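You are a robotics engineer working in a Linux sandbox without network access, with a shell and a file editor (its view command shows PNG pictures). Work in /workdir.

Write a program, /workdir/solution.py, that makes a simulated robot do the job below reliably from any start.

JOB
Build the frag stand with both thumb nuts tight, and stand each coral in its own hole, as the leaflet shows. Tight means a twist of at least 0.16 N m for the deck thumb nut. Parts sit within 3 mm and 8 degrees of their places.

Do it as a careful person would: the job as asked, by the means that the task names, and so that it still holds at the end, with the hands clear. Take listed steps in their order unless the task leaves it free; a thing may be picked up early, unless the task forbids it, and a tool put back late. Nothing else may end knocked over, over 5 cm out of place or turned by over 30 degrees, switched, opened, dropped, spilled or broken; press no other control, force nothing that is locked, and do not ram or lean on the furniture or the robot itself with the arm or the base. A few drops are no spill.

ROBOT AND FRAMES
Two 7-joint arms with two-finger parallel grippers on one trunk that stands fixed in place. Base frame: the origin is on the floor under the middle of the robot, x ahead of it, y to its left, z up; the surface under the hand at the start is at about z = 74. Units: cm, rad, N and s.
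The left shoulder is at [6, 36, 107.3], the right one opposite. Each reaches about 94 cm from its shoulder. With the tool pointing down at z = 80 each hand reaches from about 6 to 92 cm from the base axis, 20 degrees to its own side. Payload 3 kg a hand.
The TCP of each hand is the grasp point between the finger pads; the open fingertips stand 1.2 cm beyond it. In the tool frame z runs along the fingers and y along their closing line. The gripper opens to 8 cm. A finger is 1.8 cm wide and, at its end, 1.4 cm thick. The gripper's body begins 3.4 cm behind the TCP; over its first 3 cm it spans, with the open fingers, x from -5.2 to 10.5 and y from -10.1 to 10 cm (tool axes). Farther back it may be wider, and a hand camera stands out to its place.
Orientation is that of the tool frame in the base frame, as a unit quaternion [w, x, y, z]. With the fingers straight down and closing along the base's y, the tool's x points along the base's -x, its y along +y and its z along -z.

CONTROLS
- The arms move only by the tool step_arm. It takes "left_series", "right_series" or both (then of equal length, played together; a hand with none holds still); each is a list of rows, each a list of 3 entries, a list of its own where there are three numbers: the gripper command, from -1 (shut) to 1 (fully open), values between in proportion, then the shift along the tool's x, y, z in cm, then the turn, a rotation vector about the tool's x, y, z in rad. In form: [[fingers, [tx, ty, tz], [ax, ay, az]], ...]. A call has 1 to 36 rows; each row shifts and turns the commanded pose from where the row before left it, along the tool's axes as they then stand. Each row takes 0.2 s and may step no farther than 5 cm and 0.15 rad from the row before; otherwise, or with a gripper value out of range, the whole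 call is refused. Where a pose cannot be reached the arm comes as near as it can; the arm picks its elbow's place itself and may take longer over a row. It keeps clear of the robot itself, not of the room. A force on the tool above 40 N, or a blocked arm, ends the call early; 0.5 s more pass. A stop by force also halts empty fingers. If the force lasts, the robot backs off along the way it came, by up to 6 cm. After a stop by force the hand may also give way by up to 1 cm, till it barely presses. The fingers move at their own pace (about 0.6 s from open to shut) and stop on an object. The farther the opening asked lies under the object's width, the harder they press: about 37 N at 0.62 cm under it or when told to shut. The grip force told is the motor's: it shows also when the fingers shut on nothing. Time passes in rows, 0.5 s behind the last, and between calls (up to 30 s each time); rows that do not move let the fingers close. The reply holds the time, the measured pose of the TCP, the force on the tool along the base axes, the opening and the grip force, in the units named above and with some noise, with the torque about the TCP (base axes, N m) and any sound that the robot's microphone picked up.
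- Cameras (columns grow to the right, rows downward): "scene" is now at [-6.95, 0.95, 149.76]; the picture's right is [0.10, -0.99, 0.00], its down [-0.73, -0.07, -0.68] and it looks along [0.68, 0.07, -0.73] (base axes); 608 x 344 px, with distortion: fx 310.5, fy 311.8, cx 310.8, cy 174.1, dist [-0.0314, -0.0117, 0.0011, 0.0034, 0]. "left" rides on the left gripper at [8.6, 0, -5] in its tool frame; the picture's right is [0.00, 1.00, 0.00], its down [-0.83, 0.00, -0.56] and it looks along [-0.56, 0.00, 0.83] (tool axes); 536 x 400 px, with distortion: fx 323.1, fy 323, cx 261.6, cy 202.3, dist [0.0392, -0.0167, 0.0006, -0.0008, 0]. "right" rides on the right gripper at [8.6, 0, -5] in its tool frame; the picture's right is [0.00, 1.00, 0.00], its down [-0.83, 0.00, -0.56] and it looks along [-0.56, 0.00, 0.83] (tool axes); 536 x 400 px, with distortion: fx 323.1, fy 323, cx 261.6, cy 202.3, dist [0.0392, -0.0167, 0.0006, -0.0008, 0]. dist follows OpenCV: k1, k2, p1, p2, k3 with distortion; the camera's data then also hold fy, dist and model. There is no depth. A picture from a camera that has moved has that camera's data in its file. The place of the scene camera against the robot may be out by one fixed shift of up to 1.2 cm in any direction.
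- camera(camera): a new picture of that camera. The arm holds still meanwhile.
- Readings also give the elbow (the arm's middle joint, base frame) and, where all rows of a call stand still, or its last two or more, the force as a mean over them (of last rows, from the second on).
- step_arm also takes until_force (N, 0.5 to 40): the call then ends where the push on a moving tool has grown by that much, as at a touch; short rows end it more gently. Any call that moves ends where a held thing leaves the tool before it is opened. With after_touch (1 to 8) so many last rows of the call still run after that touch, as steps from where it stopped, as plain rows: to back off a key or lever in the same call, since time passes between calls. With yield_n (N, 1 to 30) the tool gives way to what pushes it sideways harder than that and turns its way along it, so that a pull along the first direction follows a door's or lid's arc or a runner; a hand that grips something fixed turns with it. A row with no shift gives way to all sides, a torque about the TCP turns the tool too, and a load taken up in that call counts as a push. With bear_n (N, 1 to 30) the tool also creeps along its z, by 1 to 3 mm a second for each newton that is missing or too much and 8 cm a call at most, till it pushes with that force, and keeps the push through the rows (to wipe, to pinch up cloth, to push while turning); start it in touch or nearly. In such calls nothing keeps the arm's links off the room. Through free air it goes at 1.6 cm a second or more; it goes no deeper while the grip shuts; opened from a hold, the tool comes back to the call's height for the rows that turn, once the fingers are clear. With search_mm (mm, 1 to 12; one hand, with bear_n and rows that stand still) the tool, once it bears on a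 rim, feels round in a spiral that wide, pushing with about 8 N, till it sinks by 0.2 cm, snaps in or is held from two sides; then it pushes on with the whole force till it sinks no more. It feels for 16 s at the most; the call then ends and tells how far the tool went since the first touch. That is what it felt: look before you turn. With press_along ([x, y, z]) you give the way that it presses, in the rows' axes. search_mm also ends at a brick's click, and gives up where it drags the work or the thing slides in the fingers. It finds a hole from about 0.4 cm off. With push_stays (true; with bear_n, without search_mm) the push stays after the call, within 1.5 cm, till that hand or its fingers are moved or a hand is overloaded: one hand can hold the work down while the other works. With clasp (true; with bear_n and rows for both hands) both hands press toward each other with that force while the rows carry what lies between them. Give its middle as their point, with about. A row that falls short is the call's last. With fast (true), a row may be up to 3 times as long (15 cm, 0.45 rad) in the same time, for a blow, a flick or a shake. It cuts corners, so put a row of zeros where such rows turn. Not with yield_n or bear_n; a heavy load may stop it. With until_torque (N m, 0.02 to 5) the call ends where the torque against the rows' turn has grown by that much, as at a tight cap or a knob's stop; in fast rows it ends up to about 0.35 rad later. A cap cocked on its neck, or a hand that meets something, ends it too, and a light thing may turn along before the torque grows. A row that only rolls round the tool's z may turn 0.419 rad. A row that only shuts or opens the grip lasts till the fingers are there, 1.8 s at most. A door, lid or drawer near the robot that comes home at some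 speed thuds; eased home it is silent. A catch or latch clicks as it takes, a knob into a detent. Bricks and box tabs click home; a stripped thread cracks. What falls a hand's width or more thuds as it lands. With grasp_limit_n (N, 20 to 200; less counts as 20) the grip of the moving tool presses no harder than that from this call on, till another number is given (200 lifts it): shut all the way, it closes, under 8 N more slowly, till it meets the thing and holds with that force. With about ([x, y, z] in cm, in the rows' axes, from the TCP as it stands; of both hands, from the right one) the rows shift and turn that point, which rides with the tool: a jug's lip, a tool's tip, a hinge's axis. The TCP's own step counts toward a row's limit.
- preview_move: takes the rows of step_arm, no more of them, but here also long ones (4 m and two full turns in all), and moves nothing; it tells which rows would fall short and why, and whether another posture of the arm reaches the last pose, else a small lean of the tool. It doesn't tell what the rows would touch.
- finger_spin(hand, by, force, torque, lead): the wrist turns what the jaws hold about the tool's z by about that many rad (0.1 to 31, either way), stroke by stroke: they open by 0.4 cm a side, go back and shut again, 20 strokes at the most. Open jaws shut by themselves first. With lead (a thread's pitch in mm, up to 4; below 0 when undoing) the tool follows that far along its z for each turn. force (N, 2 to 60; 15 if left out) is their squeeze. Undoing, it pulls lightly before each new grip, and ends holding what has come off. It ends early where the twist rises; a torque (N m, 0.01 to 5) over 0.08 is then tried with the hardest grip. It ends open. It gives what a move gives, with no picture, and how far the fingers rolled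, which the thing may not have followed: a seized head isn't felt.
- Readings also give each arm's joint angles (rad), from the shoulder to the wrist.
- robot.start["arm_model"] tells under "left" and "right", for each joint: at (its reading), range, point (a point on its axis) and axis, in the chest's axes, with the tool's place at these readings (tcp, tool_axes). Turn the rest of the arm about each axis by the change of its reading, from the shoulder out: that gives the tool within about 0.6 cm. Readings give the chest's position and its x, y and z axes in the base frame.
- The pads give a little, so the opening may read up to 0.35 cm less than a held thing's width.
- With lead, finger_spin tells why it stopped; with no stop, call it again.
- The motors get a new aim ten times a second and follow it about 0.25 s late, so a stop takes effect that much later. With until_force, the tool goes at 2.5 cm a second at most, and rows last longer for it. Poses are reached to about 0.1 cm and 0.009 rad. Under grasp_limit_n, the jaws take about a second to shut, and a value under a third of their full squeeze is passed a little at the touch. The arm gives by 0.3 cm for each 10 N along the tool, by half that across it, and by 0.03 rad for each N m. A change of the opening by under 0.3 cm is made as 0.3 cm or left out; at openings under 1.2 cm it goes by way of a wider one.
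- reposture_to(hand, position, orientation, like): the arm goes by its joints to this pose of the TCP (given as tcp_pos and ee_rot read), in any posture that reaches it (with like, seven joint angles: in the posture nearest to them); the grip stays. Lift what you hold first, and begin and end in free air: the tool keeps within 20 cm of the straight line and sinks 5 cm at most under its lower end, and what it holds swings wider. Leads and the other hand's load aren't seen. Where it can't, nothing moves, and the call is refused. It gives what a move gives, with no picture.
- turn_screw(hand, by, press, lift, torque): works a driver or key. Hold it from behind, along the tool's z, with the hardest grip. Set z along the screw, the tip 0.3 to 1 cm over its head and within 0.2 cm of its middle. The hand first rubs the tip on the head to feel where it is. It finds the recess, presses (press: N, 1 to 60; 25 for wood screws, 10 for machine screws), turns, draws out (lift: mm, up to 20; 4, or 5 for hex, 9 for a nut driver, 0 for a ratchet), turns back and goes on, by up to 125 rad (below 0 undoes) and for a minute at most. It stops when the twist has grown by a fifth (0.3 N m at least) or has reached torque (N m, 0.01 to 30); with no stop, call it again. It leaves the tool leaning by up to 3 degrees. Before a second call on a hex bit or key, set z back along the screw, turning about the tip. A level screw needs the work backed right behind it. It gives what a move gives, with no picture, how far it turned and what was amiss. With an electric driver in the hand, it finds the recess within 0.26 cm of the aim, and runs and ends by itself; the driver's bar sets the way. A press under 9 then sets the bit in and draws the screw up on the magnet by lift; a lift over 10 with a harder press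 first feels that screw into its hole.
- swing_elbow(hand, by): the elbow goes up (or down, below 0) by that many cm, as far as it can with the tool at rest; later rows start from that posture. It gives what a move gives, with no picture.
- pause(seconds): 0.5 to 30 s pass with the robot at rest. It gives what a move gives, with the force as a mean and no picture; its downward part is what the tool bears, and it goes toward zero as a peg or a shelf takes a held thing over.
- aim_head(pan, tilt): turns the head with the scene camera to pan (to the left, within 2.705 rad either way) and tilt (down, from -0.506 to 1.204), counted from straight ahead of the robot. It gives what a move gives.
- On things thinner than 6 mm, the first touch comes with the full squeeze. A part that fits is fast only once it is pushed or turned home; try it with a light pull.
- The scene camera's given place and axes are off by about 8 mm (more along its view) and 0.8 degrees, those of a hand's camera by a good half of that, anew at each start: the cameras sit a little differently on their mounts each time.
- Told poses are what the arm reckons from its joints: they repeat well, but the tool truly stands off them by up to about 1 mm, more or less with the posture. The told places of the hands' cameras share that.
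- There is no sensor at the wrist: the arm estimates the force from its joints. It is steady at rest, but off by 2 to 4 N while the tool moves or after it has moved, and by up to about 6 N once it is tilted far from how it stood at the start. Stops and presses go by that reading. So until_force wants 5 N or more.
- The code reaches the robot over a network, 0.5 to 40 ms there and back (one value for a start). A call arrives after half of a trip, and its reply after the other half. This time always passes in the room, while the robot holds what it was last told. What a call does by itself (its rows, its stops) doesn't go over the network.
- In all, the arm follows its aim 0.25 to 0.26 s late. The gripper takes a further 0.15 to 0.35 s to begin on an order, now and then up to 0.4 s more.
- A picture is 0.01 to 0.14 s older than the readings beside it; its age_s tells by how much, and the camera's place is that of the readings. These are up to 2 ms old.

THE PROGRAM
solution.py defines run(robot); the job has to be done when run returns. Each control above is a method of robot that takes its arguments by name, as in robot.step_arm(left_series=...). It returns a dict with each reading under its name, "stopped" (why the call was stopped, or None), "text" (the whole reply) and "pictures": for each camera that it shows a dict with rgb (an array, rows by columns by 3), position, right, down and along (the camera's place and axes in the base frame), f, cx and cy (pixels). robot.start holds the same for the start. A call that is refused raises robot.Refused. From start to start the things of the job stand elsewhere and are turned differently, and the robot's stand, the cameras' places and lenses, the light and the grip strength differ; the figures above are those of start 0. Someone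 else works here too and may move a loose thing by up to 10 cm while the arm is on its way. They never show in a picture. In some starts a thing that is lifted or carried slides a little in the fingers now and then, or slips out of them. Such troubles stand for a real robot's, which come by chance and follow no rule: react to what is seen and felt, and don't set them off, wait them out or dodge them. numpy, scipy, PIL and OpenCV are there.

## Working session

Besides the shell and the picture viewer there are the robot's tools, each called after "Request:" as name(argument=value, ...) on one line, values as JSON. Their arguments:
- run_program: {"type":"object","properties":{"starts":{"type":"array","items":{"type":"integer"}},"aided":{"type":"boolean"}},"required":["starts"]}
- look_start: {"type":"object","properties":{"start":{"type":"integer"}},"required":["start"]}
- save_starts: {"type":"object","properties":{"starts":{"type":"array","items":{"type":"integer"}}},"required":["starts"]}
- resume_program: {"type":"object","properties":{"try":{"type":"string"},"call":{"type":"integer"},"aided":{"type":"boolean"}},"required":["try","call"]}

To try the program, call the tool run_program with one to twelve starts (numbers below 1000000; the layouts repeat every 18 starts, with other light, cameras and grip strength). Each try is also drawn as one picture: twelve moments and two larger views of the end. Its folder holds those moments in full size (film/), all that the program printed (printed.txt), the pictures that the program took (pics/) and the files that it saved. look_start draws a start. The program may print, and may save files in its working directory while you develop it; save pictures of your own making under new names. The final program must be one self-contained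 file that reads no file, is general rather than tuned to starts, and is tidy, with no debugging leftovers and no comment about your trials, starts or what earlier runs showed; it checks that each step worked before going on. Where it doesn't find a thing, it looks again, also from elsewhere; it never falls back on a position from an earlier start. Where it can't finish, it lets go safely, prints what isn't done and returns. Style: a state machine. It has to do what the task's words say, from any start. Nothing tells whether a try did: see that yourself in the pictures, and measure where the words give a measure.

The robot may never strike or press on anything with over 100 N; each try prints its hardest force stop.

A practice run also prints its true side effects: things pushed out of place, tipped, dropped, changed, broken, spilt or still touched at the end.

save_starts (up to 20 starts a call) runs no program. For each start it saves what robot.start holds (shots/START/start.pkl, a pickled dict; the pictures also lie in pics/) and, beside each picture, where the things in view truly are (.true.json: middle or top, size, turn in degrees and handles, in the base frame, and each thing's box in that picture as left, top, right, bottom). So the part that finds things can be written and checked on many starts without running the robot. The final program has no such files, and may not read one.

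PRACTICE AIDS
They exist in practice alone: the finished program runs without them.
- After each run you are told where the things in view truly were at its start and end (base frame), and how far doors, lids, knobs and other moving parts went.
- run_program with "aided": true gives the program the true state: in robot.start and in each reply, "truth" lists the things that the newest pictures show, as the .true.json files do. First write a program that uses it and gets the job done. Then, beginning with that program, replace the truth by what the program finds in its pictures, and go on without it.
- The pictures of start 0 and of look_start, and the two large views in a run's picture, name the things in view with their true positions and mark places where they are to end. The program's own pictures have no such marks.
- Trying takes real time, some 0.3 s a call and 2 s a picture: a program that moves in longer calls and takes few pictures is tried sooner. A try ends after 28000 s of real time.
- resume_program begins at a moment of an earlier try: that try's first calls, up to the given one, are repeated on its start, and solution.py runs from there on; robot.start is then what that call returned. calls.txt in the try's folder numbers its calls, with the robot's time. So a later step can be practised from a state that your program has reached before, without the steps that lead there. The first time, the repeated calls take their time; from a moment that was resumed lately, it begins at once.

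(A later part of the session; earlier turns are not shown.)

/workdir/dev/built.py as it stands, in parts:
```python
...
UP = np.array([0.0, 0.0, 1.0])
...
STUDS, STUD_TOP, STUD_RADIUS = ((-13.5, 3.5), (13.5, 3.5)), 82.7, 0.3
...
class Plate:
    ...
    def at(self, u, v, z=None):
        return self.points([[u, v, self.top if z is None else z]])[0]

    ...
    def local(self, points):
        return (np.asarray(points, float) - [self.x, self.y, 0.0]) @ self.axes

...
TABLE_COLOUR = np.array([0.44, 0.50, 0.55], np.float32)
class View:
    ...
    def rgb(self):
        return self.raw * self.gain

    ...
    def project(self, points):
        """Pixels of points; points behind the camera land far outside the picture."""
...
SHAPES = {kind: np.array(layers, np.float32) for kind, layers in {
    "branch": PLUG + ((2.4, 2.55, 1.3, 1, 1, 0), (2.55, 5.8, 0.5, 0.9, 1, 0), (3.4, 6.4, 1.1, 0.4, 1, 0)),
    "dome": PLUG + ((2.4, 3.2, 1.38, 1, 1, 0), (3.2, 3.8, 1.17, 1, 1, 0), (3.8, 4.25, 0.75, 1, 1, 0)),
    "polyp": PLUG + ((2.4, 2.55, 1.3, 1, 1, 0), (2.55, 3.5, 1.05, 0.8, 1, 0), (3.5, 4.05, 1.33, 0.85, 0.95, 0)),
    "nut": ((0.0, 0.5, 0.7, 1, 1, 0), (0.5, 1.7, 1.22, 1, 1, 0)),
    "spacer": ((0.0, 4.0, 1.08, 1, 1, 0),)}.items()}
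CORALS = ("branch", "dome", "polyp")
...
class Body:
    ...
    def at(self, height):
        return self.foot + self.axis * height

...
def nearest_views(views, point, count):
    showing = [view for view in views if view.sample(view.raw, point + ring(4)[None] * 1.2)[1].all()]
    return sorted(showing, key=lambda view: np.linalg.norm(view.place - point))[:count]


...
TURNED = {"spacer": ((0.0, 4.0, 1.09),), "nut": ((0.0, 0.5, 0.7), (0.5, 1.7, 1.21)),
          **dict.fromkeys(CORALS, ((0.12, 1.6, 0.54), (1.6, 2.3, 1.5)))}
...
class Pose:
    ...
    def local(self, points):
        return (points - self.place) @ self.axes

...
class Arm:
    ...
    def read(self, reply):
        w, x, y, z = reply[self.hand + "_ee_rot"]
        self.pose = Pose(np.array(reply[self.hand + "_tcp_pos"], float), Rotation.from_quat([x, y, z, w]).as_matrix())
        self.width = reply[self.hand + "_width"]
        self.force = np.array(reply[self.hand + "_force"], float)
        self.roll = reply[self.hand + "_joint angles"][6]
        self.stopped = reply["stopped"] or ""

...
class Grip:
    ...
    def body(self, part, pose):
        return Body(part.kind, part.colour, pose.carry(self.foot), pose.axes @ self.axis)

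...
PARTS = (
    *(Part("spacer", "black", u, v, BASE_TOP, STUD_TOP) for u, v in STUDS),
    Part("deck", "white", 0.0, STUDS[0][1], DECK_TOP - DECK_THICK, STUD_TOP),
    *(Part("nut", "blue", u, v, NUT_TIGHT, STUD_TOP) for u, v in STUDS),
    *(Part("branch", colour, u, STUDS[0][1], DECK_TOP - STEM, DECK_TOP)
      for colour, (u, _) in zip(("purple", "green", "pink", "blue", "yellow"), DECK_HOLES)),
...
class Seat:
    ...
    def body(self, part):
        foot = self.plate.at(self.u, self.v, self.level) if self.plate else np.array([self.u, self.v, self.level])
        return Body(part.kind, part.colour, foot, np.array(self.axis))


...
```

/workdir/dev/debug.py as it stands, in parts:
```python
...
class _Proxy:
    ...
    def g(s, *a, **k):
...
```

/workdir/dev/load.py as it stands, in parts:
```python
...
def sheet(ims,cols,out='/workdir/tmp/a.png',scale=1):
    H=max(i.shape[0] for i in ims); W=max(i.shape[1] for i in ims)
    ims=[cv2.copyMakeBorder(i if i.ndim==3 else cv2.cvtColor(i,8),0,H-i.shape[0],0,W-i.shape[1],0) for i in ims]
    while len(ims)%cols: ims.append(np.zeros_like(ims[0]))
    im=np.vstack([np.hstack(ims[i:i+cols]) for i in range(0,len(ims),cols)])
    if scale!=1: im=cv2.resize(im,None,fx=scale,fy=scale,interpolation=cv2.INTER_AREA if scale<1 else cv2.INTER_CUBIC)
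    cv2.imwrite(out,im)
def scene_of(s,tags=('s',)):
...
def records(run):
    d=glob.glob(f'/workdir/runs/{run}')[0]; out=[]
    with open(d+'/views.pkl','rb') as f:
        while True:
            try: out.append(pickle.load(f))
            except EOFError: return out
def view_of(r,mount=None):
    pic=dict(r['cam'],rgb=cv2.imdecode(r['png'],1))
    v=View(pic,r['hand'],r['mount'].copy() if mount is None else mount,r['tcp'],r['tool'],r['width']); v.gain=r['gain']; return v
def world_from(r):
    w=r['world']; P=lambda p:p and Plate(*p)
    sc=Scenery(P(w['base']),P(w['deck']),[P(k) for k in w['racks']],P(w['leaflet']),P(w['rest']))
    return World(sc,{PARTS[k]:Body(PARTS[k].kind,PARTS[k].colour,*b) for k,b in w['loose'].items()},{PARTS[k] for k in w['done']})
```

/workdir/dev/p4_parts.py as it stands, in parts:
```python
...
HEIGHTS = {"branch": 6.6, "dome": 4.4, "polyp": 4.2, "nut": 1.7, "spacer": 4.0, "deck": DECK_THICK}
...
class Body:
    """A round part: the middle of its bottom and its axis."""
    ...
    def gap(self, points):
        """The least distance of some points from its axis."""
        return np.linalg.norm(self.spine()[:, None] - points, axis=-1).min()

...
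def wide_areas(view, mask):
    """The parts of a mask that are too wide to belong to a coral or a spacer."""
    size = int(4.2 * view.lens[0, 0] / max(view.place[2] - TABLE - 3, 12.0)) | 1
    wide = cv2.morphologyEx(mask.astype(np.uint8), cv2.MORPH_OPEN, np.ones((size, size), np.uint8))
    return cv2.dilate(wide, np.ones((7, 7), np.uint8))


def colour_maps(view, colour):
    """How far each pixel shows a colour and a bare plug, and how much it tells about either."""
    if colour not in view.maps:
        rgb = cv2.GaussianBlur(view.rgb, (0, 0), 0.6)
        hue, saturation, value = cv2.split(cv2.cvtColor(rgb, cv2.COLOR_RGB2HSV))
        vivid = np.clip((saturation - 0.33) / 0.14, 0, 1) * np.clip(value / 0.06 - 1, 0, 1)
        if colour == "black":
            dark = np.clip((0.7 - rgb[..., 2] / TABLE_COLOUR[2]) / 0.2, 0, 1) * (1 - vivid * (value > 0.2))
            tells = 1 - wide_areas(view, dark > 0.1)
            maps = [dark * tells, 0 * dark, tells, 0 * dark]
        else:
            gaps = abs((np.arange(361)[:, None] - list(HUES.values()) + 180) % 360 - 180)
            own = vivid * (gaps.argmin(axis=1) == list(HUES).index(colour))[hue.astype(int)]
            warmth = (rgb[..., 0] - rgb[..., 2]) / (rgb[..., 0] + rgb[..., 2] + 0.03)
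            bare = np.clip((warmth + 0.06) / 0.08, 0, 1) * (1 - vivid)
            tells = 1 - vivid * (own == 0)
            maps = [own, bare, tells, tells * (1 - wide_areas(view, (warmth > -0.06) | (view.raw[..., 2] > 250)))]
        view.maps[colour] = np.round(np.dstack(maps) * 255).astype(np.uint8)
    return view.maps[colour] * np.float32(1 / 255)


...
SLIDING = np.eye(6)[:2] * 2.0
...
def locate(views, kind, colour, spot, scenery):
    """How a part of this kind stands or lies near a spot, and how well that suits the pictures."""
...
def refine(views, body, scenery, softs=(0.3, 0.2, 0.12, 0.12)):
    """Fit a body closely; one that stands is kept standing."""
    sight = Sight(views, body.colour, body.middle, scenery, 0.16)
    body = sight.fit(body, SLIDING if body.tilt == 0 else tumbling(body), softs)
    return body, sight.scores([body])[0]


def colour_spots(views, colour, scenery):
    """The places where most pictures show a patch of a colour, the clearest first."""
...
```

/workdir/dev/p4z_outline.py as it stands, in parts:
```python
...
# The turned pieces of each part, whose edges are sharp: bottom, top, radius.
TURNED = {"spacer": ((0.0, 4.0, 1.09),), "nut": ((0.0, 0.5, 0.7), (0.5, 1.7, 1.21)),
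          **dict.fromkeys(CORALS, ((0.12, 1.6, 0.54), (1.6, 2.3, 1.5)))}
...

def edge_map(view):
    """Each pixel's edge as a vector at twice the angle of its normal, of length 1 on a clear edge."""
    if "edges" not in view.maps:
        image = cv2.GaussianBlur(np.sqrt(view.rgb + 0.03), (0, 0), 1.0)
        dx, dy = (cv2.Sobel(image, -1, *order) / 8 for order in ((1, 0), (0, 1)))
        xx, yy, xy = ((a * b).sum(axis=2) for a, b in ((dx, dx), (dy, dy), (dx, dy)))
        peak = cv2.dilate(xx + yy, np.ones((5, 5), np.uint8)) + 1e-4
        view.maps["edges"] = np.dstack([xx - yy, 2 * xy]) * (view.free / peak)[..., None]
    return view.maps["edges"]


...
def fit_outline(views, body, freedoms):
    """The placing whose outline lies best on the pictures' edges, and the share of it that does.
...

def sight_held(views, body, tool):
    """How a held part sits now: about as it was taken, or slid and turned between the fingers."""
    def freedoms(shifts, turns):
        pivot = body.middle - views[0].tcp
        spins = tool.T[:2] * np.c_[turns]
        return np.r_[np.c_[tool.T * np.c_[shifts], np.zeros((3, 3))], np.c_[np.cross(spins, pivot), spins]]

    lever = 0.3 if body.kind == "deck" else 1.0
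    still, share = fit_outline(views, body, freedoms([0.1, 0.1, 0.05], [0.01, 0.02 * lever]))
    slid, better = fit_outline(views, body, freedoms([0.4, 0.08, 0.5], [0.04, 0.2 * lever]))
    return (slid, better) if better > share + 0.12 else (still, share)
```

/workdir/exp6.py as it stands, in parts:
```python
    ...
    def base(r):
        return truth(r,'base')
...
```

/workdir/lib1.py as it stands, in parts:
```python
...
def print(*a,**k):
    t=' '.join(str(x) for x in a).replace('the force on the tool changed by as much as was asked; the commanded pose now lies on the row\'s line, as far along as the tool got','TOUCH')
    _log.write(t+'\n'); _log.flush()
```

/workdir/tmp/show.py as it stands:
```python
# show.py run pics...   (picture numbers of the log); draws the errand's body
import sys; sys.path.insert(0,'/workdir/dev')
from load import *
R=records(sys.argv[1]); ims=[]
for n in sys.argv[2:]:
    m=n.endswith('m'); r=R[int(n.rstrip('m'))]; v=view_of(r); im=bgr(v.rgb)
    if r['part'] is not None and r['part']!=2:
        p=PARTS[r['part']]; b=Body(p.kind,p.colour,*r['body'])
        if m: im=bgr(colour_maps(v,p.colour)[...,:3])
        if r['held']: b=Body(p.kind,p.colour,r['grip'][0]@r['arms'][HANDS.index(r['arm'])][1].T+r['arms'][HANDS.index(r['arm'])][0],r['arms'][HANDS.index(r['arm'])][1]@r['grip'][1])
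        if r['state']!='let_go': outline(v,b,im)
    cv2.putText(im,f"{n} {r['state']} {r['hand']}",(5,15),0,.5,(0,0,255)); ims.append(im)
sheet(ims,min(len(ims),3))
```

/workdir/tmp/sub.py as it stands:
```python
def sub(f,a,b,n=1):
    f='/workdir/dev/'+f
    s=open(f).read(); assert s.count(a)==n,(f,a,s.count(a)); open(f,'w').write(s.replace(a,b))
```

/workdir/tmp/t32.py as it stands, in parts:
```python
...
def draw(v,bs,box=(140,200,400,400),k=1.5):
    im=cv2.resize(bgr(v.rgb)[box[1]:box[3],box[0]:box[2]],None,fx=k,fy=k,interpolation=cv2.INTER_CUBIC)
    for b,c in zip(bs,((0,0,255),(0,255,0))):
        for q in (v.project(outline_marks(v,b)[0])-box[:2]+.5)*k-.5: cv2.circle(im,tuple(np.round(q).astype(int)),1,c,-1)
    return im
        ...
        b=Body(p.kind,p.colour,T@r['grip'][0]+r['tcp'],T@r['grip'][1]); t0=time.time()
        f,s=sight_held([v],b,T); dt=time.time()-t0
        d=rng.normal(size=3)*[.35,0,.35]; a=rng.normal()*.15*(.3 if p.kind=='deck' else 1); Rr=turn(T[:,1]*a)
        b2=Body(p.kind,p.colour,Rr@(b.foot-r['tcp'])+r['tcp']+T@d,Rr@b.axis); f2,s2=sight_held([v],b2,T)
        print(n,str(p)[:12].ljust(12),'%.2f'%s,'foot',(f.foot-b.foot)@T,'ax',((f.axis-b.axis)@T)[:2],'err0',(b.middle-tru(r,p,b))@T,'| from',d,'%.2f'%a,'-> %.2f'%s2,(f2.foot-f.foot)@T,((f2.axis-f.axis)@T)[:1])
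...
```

```bash
cd /workdir && python3 - <<'E'
import sys; sys.path.insert(0,'tmp')
from sub import sub
f='p4z_outline.py'
s=open('dev/'+f).read()
a=s.index('TURNED = '); b=s.index('def edge_map')
s=s[:a]+'''TURNED = {"spacer": ((0.0, 4.0, 1.08),), "nut": ((0.0, 0.55, 0.78), (0.55, 1.7, 1.2)),
          **dict.fromkeys(CORALS, ((0.1, 1.6, 0.55), (1.6, 2.25, 1.51)))}
# A circle that shows on each part from above, at a bore or where the colour begins: height, radius.
CIRCLES = {"spacer": (4.0, 0.49), "nut": (1.7, 0.33), **dict.fromkeys(CORALS, (2.4, 1.31))}


'''+s[b:]
a=s.index('def sight_held')
s=s[:a]+'''def sight_held(views, body, tcp, tool):
    """How a held part sits now: as it was or sunk a little, else slid and turned between the fingers."""
    def freedoms(shifts, sinking, turns):
        shifts = np.r_[tool.T * np.c_[shifts], [sinking * (UP - tool[:, 1] * tool[2, 1])]]
        spins = tool.T[:2] * np.c_[turns]
        return np.r_[np.c_[shifts, np.zeros((4, 3))], np.c_[np.cross(spins, body.middle - tcp), spins]]

    lever = 0.3 if body.kind == "deck" else 1.0
    sunk, share = fit_outline(views, body, freedoms([0.08, 0.08, 0.05], 0.3, [0.01, 0.02 * lever]))
    slid, better = fit_outline(views, body, freedoms([0.35, 0.08, 0.2], 0.5, [0.04, 0.2 * lever]))
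    return (slid, better) if share < min(0.42, better - 0.1) else (sunk, share)


'''
open('dev/'+f,'w').write(s)
E
sed -i 's/sight_held(\[v\],b,T)/sight_held([v],b,r["tcp"],T)/; s/sight_held(\[v\],b2,T)/sight_held([v],b2,r["tcp"],T)/; s/\[.35,0,.35\]/[.1,0,.35]/; s/normal()\*.15/normal()*.08/' tmp/t32.py; python3 tmp/t32.py 023_start72; cat tmp/t11.py; cat tmp/par.sh
```

```text
22 black spacer 0.77 foot [-0.06 -0.02 -0.1 ] ax [0.01 0.  ] err0 [0.26 0.14 0.05] | from [0.03 0.   0.12] -0.10 -> 0.58 [-0.25 -0.01  0.18] [0.11]
23 black spacer 0.75 foot [-0.08 -0.   -0.08] ax [0.01 0.  ] err0 [ 0.17  0.11 -0.06] | from [ 0.09  0.   -0.19] 0.05 -> 0.69 [ 0.12  0.01 -0.08] [-0.03]
44 black spacer 0.57 foot [-0.07 -0.   -0.31] ax [0.02 0.  ] err0 [0.35 0.03 0.08] | from [0.04 0.   0.01] 0.04 -> 0.55 [ 0.1   0.   -0.07] [-0.03]
45 black spacer 0.64 foot [-0.09  0.04 -0.29] ax [ 0.01 -0.  ] err0 [ 0.34 -0.01  0.08] | from [-0.07 -0.   -0.17] 0.05 -> 0.63 [-0.01 -0.01  0.05] [-0.04]
49 white deck   0.65 foot [ 0.03  0.04 -0.03] ax [ 0. -0.] err0 [-0.09  0.01  0.03] | from [ 0.   -0.   -0.27] -0.01 -> 0.65 [-0.  0. -0.] [0.]
50 white deck   0.69 foot [ 0.06  0.03 -0.01] ax [ 0. -0.] err0 [-0.02 -0.06 -0.02] | from [ 0.   -0.    0.45] 0.02 -> 0.62 [ 0.07 -0.   -0.01] [-0.01]
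54 blue nut     0.65 foot [-0.08  0.02 -0.04] ax [-0.01  0.  ] err0 [ 0.25  0.11 -0.02] | from [-0.27 -0.   -0.06] -0.03 -> 0.65 [-0.17 -0.01  0.09] [0.02]
55 blue nut     0.64 foot [-0.08  0.02 -0.05] ax [-0.01 -0.  ] err0 [0.21 0.16 0.03] | from [0.02 0.   0.74] -0.09 -> 0.51 [-0.07  0.   -0.03] [0.07]
59 blue nut     0.63 foot [-0.05  0.02 -0.  ] ax [-0. -0.] err0 [nan nan nan] | from [-0.04  0.    0.23] 0.05 -> 0.61 [-0.01  0.    0.02] [-0.02]
60 blue nut     0.66 foot [-0.06  0.02 -0.05] ax [-0.  0.] err0 [nan nan nan] | from [-0.05 -0.    0.06] 0.01 -> 0.66 [-0.01 -0.    0.01] [-0.]
64 purple branc 0.64 foot [ 0.01  0.03 -0.06] ax [-0. -0.] err0 [-0.09  0.01 -0.07] | from [-0.12 -0.   -0.03] -0.08 -> 0.54 [-0.16 -0.01  0.05] [0.04]
65 purple branc 0.52 foot [ 0.02  0.03 -0.09] ax [-0.01 -0.  ] err0 [-0.12  0.07  0.03] | from [-0.01  0.    0.01] -0.04 -> 0.50 [-0.05  0.   -0.01] [0.02]
69 green branch 0.52 foot [-0.02  0.05 -0.1 ] ax [ 0. -0.] err0 [ 0.   -0.08 -0.05] | from [0.06 0.   0.11] -0.07 -> 0.50 [-0.01  0.   -0.08] [0.03]
70 green branch 0.52 foot [-0.    0.04 -0.1 ] ax [ 0. -0.] err0 [-0.02 -0.03  0.06] | from [ 0.07 -0.    0.31] -0.09 -> 0.46 [-0.08  0.   -0.08] [0.05]
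74 pink branch  0.57 foot [-0.04 -0.    0.22] ax [ 0.01 -0.  ] err0 [ 0.15  0.07 -0.28] | from [ 0.09 -0.   -0.44] -0.03 -> 0.56 [ 0.02 -0.   -0.04] [0.01]
75 pink branch  0.62 foot [-0.04 -0.01  0.2 ] ax [ 0.02 -0.  ] err0 [ 0.16  0.08 -0.31] | from [ 0.01  0.   -0.34] -0.09 -> 0.59 [-0.07 -0.   -0.02] [0.03]
79 blue branch  0.54 foot [-0.05  0.03 -0.09] ax [ 0.01 -0.  ] err0 [-0.08  0.   -0.02] | from [ 0.02 -0.    0.08] 0.06 -> 0.45 [ 0.13 -0.01  0.03] [-0.05]
80 blue branch  0.56 foot [-0.04  0.03 -0.12] ax [ 0.01 -0.  ] err0 [-0.13  0.03  0.04] | from [-0.16  0.    0.43] -0.02 -> 0.55 [-0.14  0.01  0.12] [-0.]
84 yellow branc 0.56 foot [-0.02  0.02 -0.03] ax [ 0. -0.] err0 [-0.16  0.07 -0.09] | from [-0.08  0.    0.09] 0.07 -> 0.48 [ 0.1 -0.   0.1] [-0.06]
85 yellow branc 0.60 foot [-0.03 -0.01 -0.07] ax [ 0. -0.] err0 [-0.13  0.   -0.05] | from [-0.03 -0.   -0.04] -0.04 -> 0.56 [-0.03  0.   -0.02] [0.02]
89 red dome cor 0.61 foot [-0.06  0.   -0.13] ax [0.01 0.  ] err0 [0.06 0.11 0.08] | from [ 0.08  0.   -0.57] -0.10 -> 0.53 [ 0.01  0.   -0.1 ] [0.04]
90 red dome cor 0.60 foot [-0.08  0.01 -0.09] ax [0.01 0.  ] err0 [0.01 0.14 0.05] | from [ 0.09  0.   -0.22] -0.00 -> 0.59 [ 0.08  0.01 -0.08] [0.]
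94 green polyp  0.54 foot [-0.    0.02 -0.11] ax [-0. -0.] err0 [-0.09 -0.   -0.  ] | from [0.04 0.   0.31] 0.02 -> 0.52 [-0.05  0.    0.05] [-0.01]
95 green polyp  0.56 foot [-0.02  0.02 -0.1 ] ax [0. 0.] err0 [-0.07  0.02  0.  ] | from [-0.01 -0.    0.37] -0.18 -> 0.51 [-0.09  0.    0.11] [-0.02]
99 teal dome co 0.52 foot [-0.06 -0.04 -0.01] ax [0. 0.] err0 [-0.09  0.07 -0.04] | from [-0.01  0.   -0.5 ] 0.03 -> 0.48 [ 0.11  0.01 -0.09] [-0.]
100 teal dome co 0.59 foot [-0.07  0.01 -0.05] ax [0.01 0.  ] err0 [-0.16  0.   -0.06] | from [-0.07  0.   -0.04] 0.05 -> 0.55 [ 0.03 -0.    0.03] [-0.03]
104 orange polyp 0.69 foot [ 0.01  0.03 -0.11] ax [0. 0.] err0 [-0.08  0.09  0.01] | from [ 0.12  0.   -0.31] -0.12 -> 0.45 [-0.06  0.   -0.17] [0.08]
105 orange polyp 0.70 foot [ 0.    0.03 -0.08] ax [-0. -0.] err0 [-0.06  0.1  -0.1 ] | from [ 0.18 -0.   -0.24] 0.01 -> 0.70 [ 0.13 -0.   -0.13] [0.01]
109 yellow dome  0.50 foot [-0.08  0.03 -0.09] ax [ 0.01 -0.  ] err0 [-0.05  0.05 -0.01] | from [-0.02  0.    0.01] 0.00 -> 0.50 [-0.   -0.    0.01] [-0.]
110 yellow dome  0.57 foot [-0.04  0.02 -0.08] ax [ 0. -0.] err0 [-0.02 -0.01 -0.05] | from [-0.07  0.   -0.36] 0.05 -> 0.51 [ 0.13 -0.   -0.03] [-0.03]
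114 purple polyp 0.67 foot [-0.06  0.02 -0.02] ax [0.01 0.  ] err0 [ 0.13 -0.06  0.08] | from [ 0.15 -0.   -0.86] 0.05 -> 0.45 [ 0.3  -0.   -0.88] [-0.04]
115 purple polyp 0.59 foot [-0.04 -0.02 -0.1 ] ax [ 0.01 -0.  ] err0 [ 0.08  0.01 -0.01] | from [ 0.25 -0.   -0.44] 0.05 -> 0.48 [ 0.22  0.01 -0.07] [-0.04]
0.0744318962097168
import sys; sys.path.insert(0,'/workdir/dev')
from load import *
for s in [int(a) for a in sys.argv[1:]] or STARTS:
    views,truth,sc=scene_of(s); t=time.time(); out=[]; errs=[]; scores=[]; known=[]
    for colour,kinds in KINDS.items():
        for kind,f in zip(kinds,find_bodies(views,colour,kinds,sc,known if colour=='black' else ())):
            T=true_of(truth,colour,kind)
            if f is None: out.append(f'MISSING {colour} {kind}'); continue
            b,score=f; known=known+[b]; tt=min(T,key=lambda t:np.linalg.norm(b.middle-t['centre'])); e=b.middle-tt['centre']; scores.append(score)
            if kind=='nut' and len(T)==1 and np.linalg.norm(e)>3: 
                if score<.8 or b.tilt: out.append(f'nut2 {b.middle} {score:.2f} tilt {b.tilt:.2f}')
                continue
            errs.append(np.linalg.norm(e[:2]))
            if np.linalg.norm(e)>.3 or tt['tilt'] or b.tilt or score<.75: out.append(f'{colour} {kind} {e} {score:.2f} tilt {np.degrees(b.tilt):.0f}/{tt["tilt"]}')
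    print(s,'%.1fs'%(time.time()-t),'err med %.2f max %.2f'%(np.median(errs),max(errs)),'score min %.2f med %.2f'%(min(scores),np.median(scores)),*out,sep=' | ')
#!/bin/bash
export OMP_NUM_THREADS=1 OPENBLAS_NUM_THREADS=1
python3 $1 54 55 56 57 58 59 60 61 > tmp/o1 2>&1 &
sleep 1.5; python3 $1 62 63 64 65 48 49 50 51 53 > tmp/o2 2>&1; wait; cat tmp/o1 tmp/o2
```

```bash
cd /workdir && cat > tmp/t35.py <<'E'
import sys; sys.path.insert(0,'/workdir/dev')
from load import *
for s in [int(a) for a in sys.argv[1:]]:
    views,truth,sc=scene_of(s); out=[]
    known=[Body(k.split()[1],k.split()[0],np.array(t['centre'])-UP*HEIGHTS[k.split()[1]]/2,UP) for k,t in truth.items() if k.endswith(' coral')]+[Body('nut','blue',np.array(t['centre'])-UP*.8,UP) for t in truth['deck thumb nut']]
    spots=[p for p in colour_spots(views,'black',sc) if all(b.gap(p)>1.3 for b in known)]
    for p in spots[:5]:
        b,score=locate(views,'spacer','black',p,sc); e=min(np.linalg.norm(b.middle-t['centre']) for t in truth['deck spacer'])
        out.append(f'{"OK" if e<1 else "--"} {score:.2f} e{e:.2f}'+(' L' if b.tilt else ''))
    print(s,len(spots),*out,sep=' | ')
E
tmp/par.sh tmp/t35.py; python3 - <<'E'
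import sys; sys.path.insert(0,'tmp')
from sub import sub
sub('p4_parts.py','''        if colour == "black":
            dark = np.clip((0.7 - rgb[..., 2] / TABLE_COLOUR[2]) / 0.2, 0, 1) * (1 - vivid * (value > 0.2))
            tells = 1 - wide_areas(view, dark > 0.1)
''','''        warmth = (rgb[..., 0] - rgb[..., 2]) / (rgb[..., 0] + rgb[..., 2] + 0.03)
        if colour == "black":
            dark = np.clip((0.7 - rgb[..., 2] / TABLE_COLOUR[2]) / 0.2, 0, 1) * (1 - vivid * (value > 0.2))
            dark *= 1 - np.clip((-0.06 - cv2.blur(warmth, (3, 3))) / 0.04, 0, 1) * np.clip(value / 0.07 - 1.3, 0, 1)
            tells = 1 - wide_areas(view, dark > 0.1)
''')
sub('p4_parts.py','''            warmth = (rgb[..., 0] - rgb[..., 2]) / (rgb[..., 0] + rgb[..., 2] + 0.03)
            bare =''','''            bare =''')
E
echo; tmp/par.sh tmp/t35.py; python3 tmp/show.py 023_start72 25m 20m 21m 42m 43m 24m
```

```text
54 | 87 | OK 0.97 e0.07 | OK 0.87 e0.10 | -- 0.00 e86.68 | -- 0.69 e92.85 | -- 0.70 e74.72
55 | 79 | OK 0.96 e0.04 | OK 0.88 e0.16 | -- 0.50 e46.98 L | -- 0.41 e10.43 | -- 0.36 e31.51 L
56 | 105 | OK 0.97 e0.09 | OK 0.87 e0.21 | -- 0.54 e8.37 L | -- 0.00 e58.49 | -- 0.00 e46.62
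57 | 98 | OK 0.97 e0.04 | OK 0.77 e0.09 | -- 0.59 e100.04 L | -- 0.57 e75.41 | -- 0.65 e93.57
58 | 97 | OK 0.88 e0.05 | OK 0.92 e0.14 | -- 0.55 e32.14 L | -- 0.38 e19.89 | -- 0.00 e59.58
59 | 65 | OK 0.96 e0.08 | OK 0.88 e0.05 | -- 0.46 e62.15 | -- 0.24 e59.52 | -- 0.28 e19.92
60 | 107 | OK 0.95 e0.09 | OK 0.92 e0.28 | -- 0.63 e32.48 L | -- 0.74 e18.59 L | -- 0.00 e62.74
61 | 93 | OK 0.89 e0.09 | OK 0.92 e0.04 | -- 0.56 e38.64 L | -- 0.00 e21.36 | -- 0.44 e21.05 L
62 | 100 | OK 0.96 e0.11 | OK 0.91 e0.08 | -- 0.00 e25.53 | -- 0.71 e59.59 | -- 0.00 e52.16
63 | 128 | OK 0.96 e0.09 | -- 0.72 e45.39 | -- 0.71 e38.38 | OK 0.80 e0.11 | -- 0.60 e30.27
64 | 98 | OK 0.95 e0.05 | OK 0.94 e0.06 | -- 0.58 e9.58 L | -- 0.55 e25.90 L | -- 0.00 e22.90
65 | 80 | OK 0.97 e0.10 | OK 0.93 e0.14 | -- 0.00 e66.61 | -- 0.40 e28.84 | -- 0.69 e12.18 L
48 | 128 | OK 0.93 e0.08 | OK 0.96 e0.04 | -- 0.68 e22.29 L | -- 0.36 e26.54 | -- 0.00 e38.04
49 | 103 | OK 0.97 e0.05 | -- 0.51 e49.36 L | OK 0.73 e0.06 | -- 0.93 e16.14 L | -- 0.79 e78.34 L
50 | 108 | OK 0.98 e0.13 | OK 0.93 e0.01 | -- 0.41 e40.48 | -- 0.00 e41.77 | -- 0.00 e37.78
51 | 77 | OK 0.97 e0.06 | -- 0.65 e34.33 L | -- 0.59 e28.35 L | -- 0.73 e20.41 L | -- 0.71 e21.73
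53 | 115 | OK 0.98 e0.04 | -- 0.78 e68.35 | -- 0.00 e61.62 | -- 0.00 e70.75 | OK 0.78 e0.20

54 | 70 | OK 0.82 e0.06 | OK 0.70 e0.72 L | -- 0.00 e86.68 | -- 0.69 e92.85 | -- 0.70 e74.72
55 | 62 | OK 0.73 e0.14 | OK 0.87 e0.05 | -- 0.66 e39.45 | -- 0.50 e46.98 L | -- 0.59 e36.31
56 | 104 | OK 0.81 e0.15 | OK 0.73 e0.33 | -- 0.81 e32.48 L | -- 0.67 e32.81 L | -- 0.81 e45.29
57 | 92 | OK 0.83 e0.18 | OK 0.72 e0.03 | -- 0.59 e100.04 L | -- 0.57 e75.41 | -- 0.65 e93.57
58 | 83 | OK 0.72 e0.05 | OK 0.70 e0.08 | -- 0.00 e59.58 | -- 0.00 e61.96 | -- 0.00 e42.31
59 | 54 | OK 0.85 e0.08 | OK 0.75 e0.12 | -- 0.50 e40.87 | -- 0.59 e37.79 | -- 0.46 e62.15
60 | 80 | OK 0.75 e0.14 | OK 0.80 e0.22 | -- 0.00 e62.74 | -- 0.00 e55.51 | -- 0.38 e45.11
61 | 78 | OK 0.73 e0.12 | OK 0.74 e0.03 | -- 0.00 e21.36 | -- 0.60 e39.29 L | -- 0.46 e13.16
62 | 82 | OK 0.79 e0.35 L | OK 0.71 e0.05 | -- 0.00 e25.53 | -- 0.71 e59.59 | -- 0.00 e52.16
63 | 117 | OK 0.88 e0.07 | OK 0.86 e0.09 | -- 0.00 e43.81 | -- 0.00 e39.07 | -- 0.46 e76.33
64 | 85 | OK 0.78 e0.05 | OK 0.85 e0.04 | -- 0.76 e14.55 | -- 0.00 e22.90 | -- 0.00 e25.02
65 | 66 | OK 0.81 e0.56 L | OK 0.83 e0.15 | -- 0.00 e66.61 | -- 0.40 e28.84 | -- 0.69 e12.18 L
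48 | 121 | OK 0.81 e0.02 | OK 0.73 e0.08 | -- 0.00 e38.04 | -- 0.67 e37.76 L | -- 0.00 e37.71
49 | 85 | OK 0.70 e0.13 | OK 0.71 e0.06 | -- 0.79 e78.34 L | -- 0.79 e75.26 L | -- 0.64 e3.40 L
50 | 96 | OK 0.70 e0.09 | OK 0.74 e0.13 | -- 0.00 e41.77 | -- 0.00 e37.78 | -- 0.84 e29.49
51 | 65 | OK 0.81 e0.02 | OK 0.83 e0.14 | -- 0.71 e21.73 | -- 0.00 e30.02 | -- 0.42 e11.33
53 | 104 | OK 0.73 e0.96 | OK 0.71 e0.09 | -- 0.78 e68.35 | -- 0.00 e61.62 | -- 0.00 e70.75
```

View /workdir/tmp/a.png

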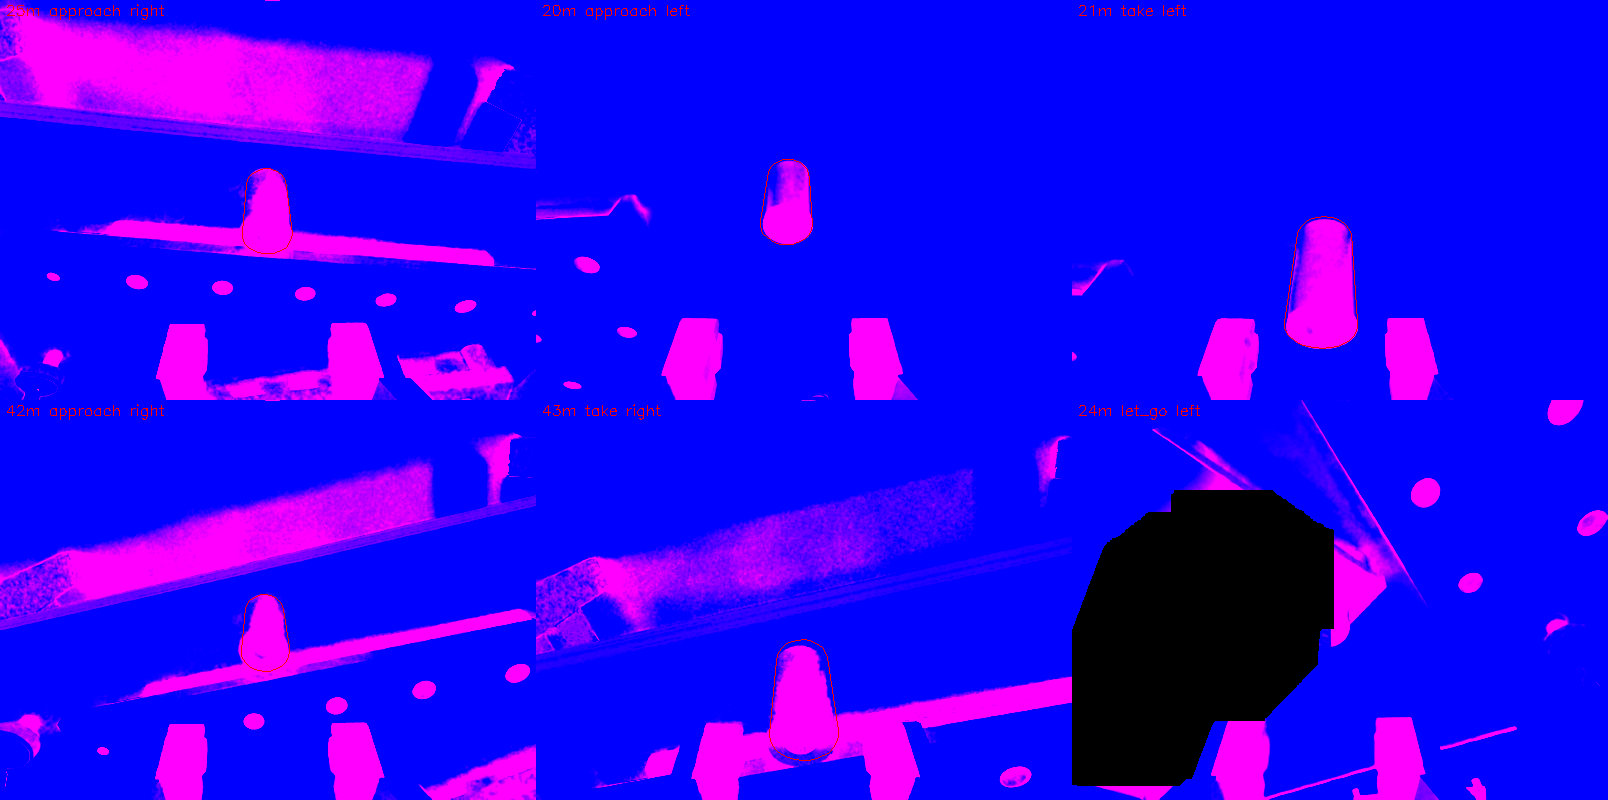

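```bash
cd /workdir && python3 - <<'E'
import sys; sys.path.insert(0,'tmp')
from sub import sub
sub('p4_parts.py','''            dark *= 1 - np.clip((-0.06 - cv2.blur(warmth, (3, 3))) / 0.04, 0, 1) * np.clip(value / 0.07 - 1.3, 0, 1)
            tells = 1 - wide_areas(view, dark > 0.1)
            maps = [dark * tells, 0 * dark, tells, 0 * dark]
''','''            shadow = np.clip((-0.06 - cv2.blur(warmth, (3, 3))) / 0.04, 0, 1) * np.clip(value / 0.07 - 1.3, 0, 1)
            tells = 1 - wide_areas(view, dark > 0.1)
            maps = [dark * tells, 0 * dark, tells * (1 - 0.8 * shadow * np.minimum(2 * dark, 1)), 0 * dark]
''')
E
sed -i 's/out.append(f.{"OK" if e<1 else "--"} {score:.2f} e{e:.2f}./f,sh=fit_outline(nearest_views(views,b.middle,6),b,(SLIDING if b.tilt==0 else tumbling(b))*.1); out.append(f'"'"'{"OK" if e<1 else "--"} {score:.2f} {sh:.2f}'"'"'/' tmp/t35.py;  tmp/par.sh tmp/t35.py; cat > tmp/t36.py <<'E'
import sys; sys.path.insert(0,'/workdir/dev')
from load import *
R=records('023_start72')
for n in (20,21,25,42,43):
    r=R[n]; v=view_of(r); b=Body('spacer','black',*r['body']); f,s=refine([v],b,world_from(r).scenery); g,sh=fit_outline([v],f,SLIDING*.1); print(n,f.foot,round(s,2),g.foot,round(sh,2))
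E
python3 tmp/t36.py
```

```text
54 | 87 | OK 0.97 0.63 | OK 0.89 0.64 | -- 0.00 0.17 | -- 0.69 0.23 | -- 0.70 0.14
55 | 79 | OK 0.97 0.62 | OK 0.88 0.64 | -- 0.50 0.17 L | -- 0.34 0.25 | -- 0.22 -0.03
56 | 105 | OK 0.97 0.69 | OK 0.89 0.54 | -- 0.46 -0.08 L | -- 0.00 -0.06 | -- 0.00 -0.00
57 | 98 | OK 0.97 0.60 | OK 0.78 0.63 | -- 0.59 0.17 L | -- 0.57 0.16 | -- 0.65 0.24
58 | 97 | OK 0.91 0.69 | OK 0.91 0.62 | -- 0.30 0.03 | -- 0.51 -0.08 L | -- 0.00 0.11
59 | 65 | OK 0.95 0.62 | OK 0.94 0.59 | -- 0.46 0.06 | -- 0.24 0.03 | -- 0.24 0.05
60 | 107 | OK 0.94 0.67 | OK 0.93 0.62 | -- 0.53 0.17 L | -- 0.72 0.08 L | -- 0.00 0.01
61 | 93 | OK 0.88 0.64 | OK 0.90 0.67 | -- 0.44 0.22 L | -- 0.00 0.04 | -- 0.28 -0.01
62 | 100 | OK 0.96 0.66 | OK 0.89 0.63 | -- 0.00 -0.05 | -- 0.71 0.22 | -- 0.00 0.18
63 | 128 | OK 0.97 0.67 | -- 0.55 0.18 | -- 0.54 0.16 | OK 0.88 0.64 | -- 0.40 0.17
64 | 98 | OK 0.96 0.60 | OK 0.93 0.62 | -- 0.55 -0.04 L | -- 0.58 0.07 L | -- 0.00 0.00
65 | 80 | OK 0.97 0.70 | OK 0.92 0.69 | -- 0.00 0.00 | -- 0.40 -0.05 | -- 0.69 0.08 L
48 | 128 | OK 0.91 0.59 | OK 0.97 0.66 | -- 0.65 0.40 L | -- 0.31 0.05 | -- 0.00 0.18
49 | 103 | OK 0.96 0.66 | -- 0.42 0.17 L | OK 0.75 0.67 | -- 0.78 0.23 L | -- 0.79 0.00 L
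50 | 108 | OK 0.98 0.66 | OK 0.91 0.67 | -- 0.35 0.14 | -- 0.00 0.00 | -- 0.00 0.00
51 | 77 | OK 0.97 0.70 | -- 0.32 0.15 | -- 0.60 -0.00 L | -- 0.63 0.12 L | -- 0.71 0.26
53 | 115 | OK 0.97 0.66 | -- 0.78 0.00 | -- 0.00 -0.02 | -- 0.00 0.00 | -- 0.00 -0.02
20 [55.03 42.76 74.  ] 0.96 [55.1  42.77 74.  ] 0.77
21 [55.02 42.76 74.  ] 0.96 [55.11 42.77 74.  ] 0.78
25 [46.29 -0.88 74.  ] 0.77 [46.44 -0.92 74.  ] 0.53
42 [46.3  -0.91 74.  ] 0.77 [46.45 -0.95 74.  ] 0.49
43 [46.24 -0.91 74.  ] 0.86 [46.47 -0.95 74.  ] 0.58
```

```bash
cd /workdir && cat > tmp/t37.py <<'E'
import sys; sys.path.insert(0,'/workdir/dev'); sys.path.insert(0,'/workdir/tmp')
from t32 import *
R=records(sys.argv[1]); ims=[]
S.TURNED['stud']=((0,.85,.3),); S.CIRCLES['stud']=(.9,.24); S.SHAPES['stud']=np.array([[0,.9,.3,1,1,0]],np.float32); S.HEIGHTS['stud']=.9
for n,r in enumerate(R):
    if r['state']=='line_up' and r['part'] in(0,1,2,3,4):
        p=PARTS[r['part']]; v=view_of(r); w=world_from(R[n+1])
        for u,vv in ([(p.u,p.v)] if r['part']!=2 else STUDS):
            b=Body('stud','x',w.scenery.base.at(u,vv,81.8),UP)
            f,s=fit_outline([v],b,np.eye(6)[:2]*.15); print(n,p,'%.2f'%s,b.foot,f.foot,r['hand'])
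            c=v.project(f.middle).astype(int)
            if 40<c[0]<490 and 40<c[1]<360: ims.append(draw(v,[b,f],(c[0]-35,c[1]-35,c[0]+35,c[1]+35),5))
sheet(ims,4)
E
python3 tmp/t37.py 023_start72
```

```text
22 black spacer 0.47 [66.37 20.56 81.8 ] [66.19 20.5  81.8 ] left
23 black spacer 0.35 [66.43 20.56 81.8 ] [66.2 20.5 81.8] left
44 black spacer 0.32 [77.28 -4.28 81.8 ] [77.13 -4.41 81.8 ] right
45 black spacer 0.18 [77.31 -4.28 81.8 ] [77.17 -4.41 81.8 ] right
49 white deck 0.00 [66.46 20.44 81.8 ] [66.41 20.34 81.8 ] right
49 white deck 0.00 [77.29 -4.29 81.8 ] [77.29 -4.29 81.8 ] right
50 white deck 0.00 [66.45 20.44 81.8 ] [66.45 20.44 81.8 ] right
50 white deck 0.00 [77.29 -4.29 81.8 ] [77.29 -4.29 81.8 ] right
54 blue nut 0.23 [66.53 20.38 81.8 ] [66.45 20.28 81.8 ] left
55 blue nut 0.25 [66.62 20.43 81.8 ] [66.39 20.46 81.8 ] left
59 blue nut 0.30 [76.88 -4.32 81.8 ] [76.82 -4.38 81.8 ] right
60 blue nut 0.27 [76.95 -4.32 81.8 ] [76.84 -4.3  81.8 ] right
```

View /workdir/tmp/a.png

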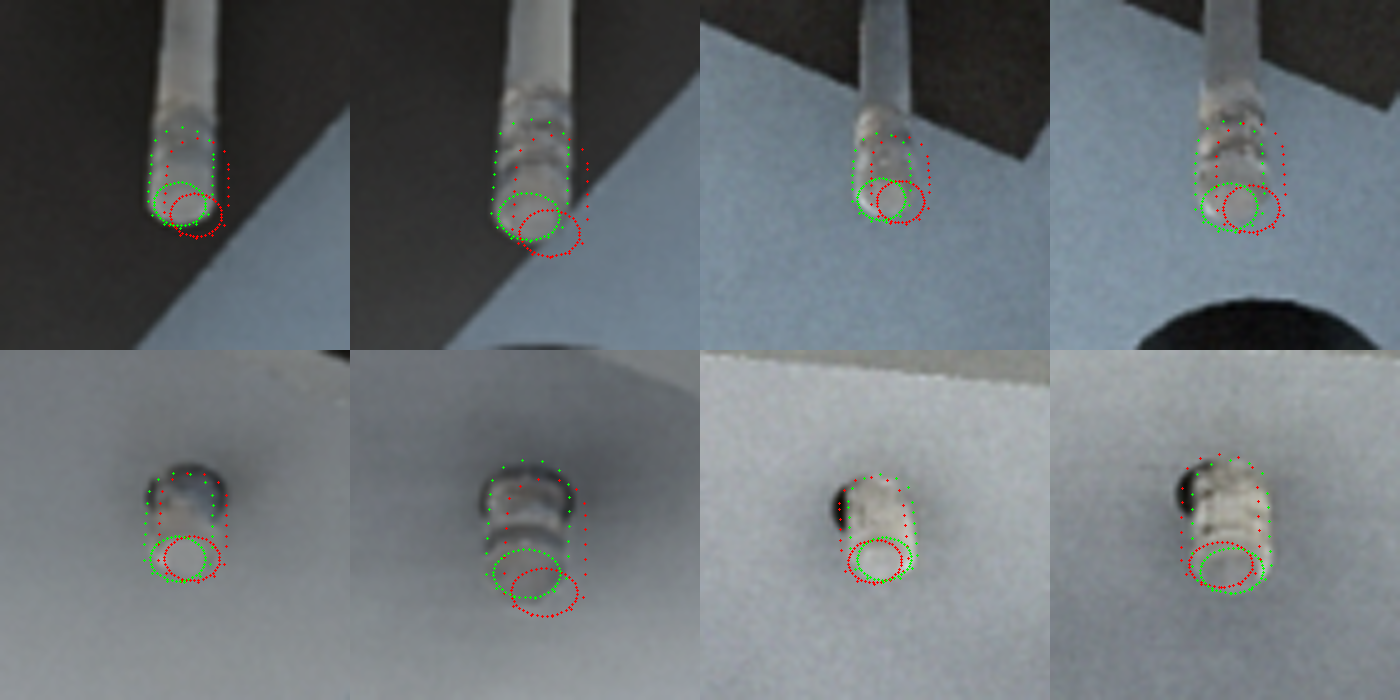

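```bash
cd /workdir && cat > tmp/t38.py <<'E'
import sys; sys.path.insert(0,'/workdir/dev')
from load import *
S.TURNED['stud']=((0,5.65,.29),); S.CIRCLES['stud']=(5.7,.24); S.SHAPES['stud']=np.array([[0,5.7,.3,1,1,0]],np.float32); S.HEIGHTS['stud']=5.7
for s in [int(a) for a in sys.argv[1:]]:
    views,truth,sc=scene_of(s); out=[]
    for u,v in STUDS:
        b=Body('stud','x',sc.base.at(u,v),UP); f,sh=fit_outline(nearest_views(views,b.middle,6),b,np.eye(6)[:2]*.25); out.append(f'{sc.base.local(f.foot)[:2]} {sh:.2f}')
    print(s,*out,sc.base.local(truth['frag stand base']['centre'])[:2])
E
tmp/par.sh tmp/t38.py
```

```text
54 [-13.53   3.29] 0.48 [13.49  3.33] 0.44 [-0.07 -0.01]
55 [-13.5    3.29] 0.42 [13.49  3.33] 0.52 [-0.05  0.  ]
56 [-13.49   3.3 ] 0.38 [13.53  3.3 ] 0.52 [-0.02 -0.1 ]
57 [-13.52   3.33] 0.44 [13.5   3.32] 0.44 [-0.03 -0.03]
58 [-13.5    3.34] 0.44 [13.5   3.34] 0.44 [-0.01  0.01]
59 [-13.47   3.32] 0.50 [13.44  3.35] 0.42 [-0.12  0.06]
60 [-13.49   3.31] 0.41 [13.54  3.3 ] 0.49 [ 0.09 -0.03]
61 [-13.45   3.31] 0.40 [13.53  3.32] 0.55 [0.02 0.06]
62 [-13.49   3.28] 0.37 [13.48  3.31] 0.36 [-0.14 -0.05]
63 [-13.53   3.32] 0.57 [13.48  3.32] 0.43 [-0.04  0.01]
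64 [-13.52   3.27] 0.42 [13.55  3.29] 0.49 [-0.08 -0.03]
65 [-13.53   3.3 ] 0.44 [13.53  3.31] 0.55 [-0.08 -0.06]
48 [-13.47   3.31] 0.51 [13.41  3.34] 0.37 [-0.13  0.07]
49 [-13.53   3.29] 0.58 [13.51  3.34] 0.43 [ 0.01 -0.02]
50 [-13.47   3.33] 0.48 [13.5   3.31] 0.51 [-0.02  0.05]
51 [-13.63   3.26] 0.36 [13.52  3.33] 0.44 [-0.08  0.07]
53 [-13.49   3.31] 0.48 [13.53  3.32] 0.46 [0.04 0.05]
```

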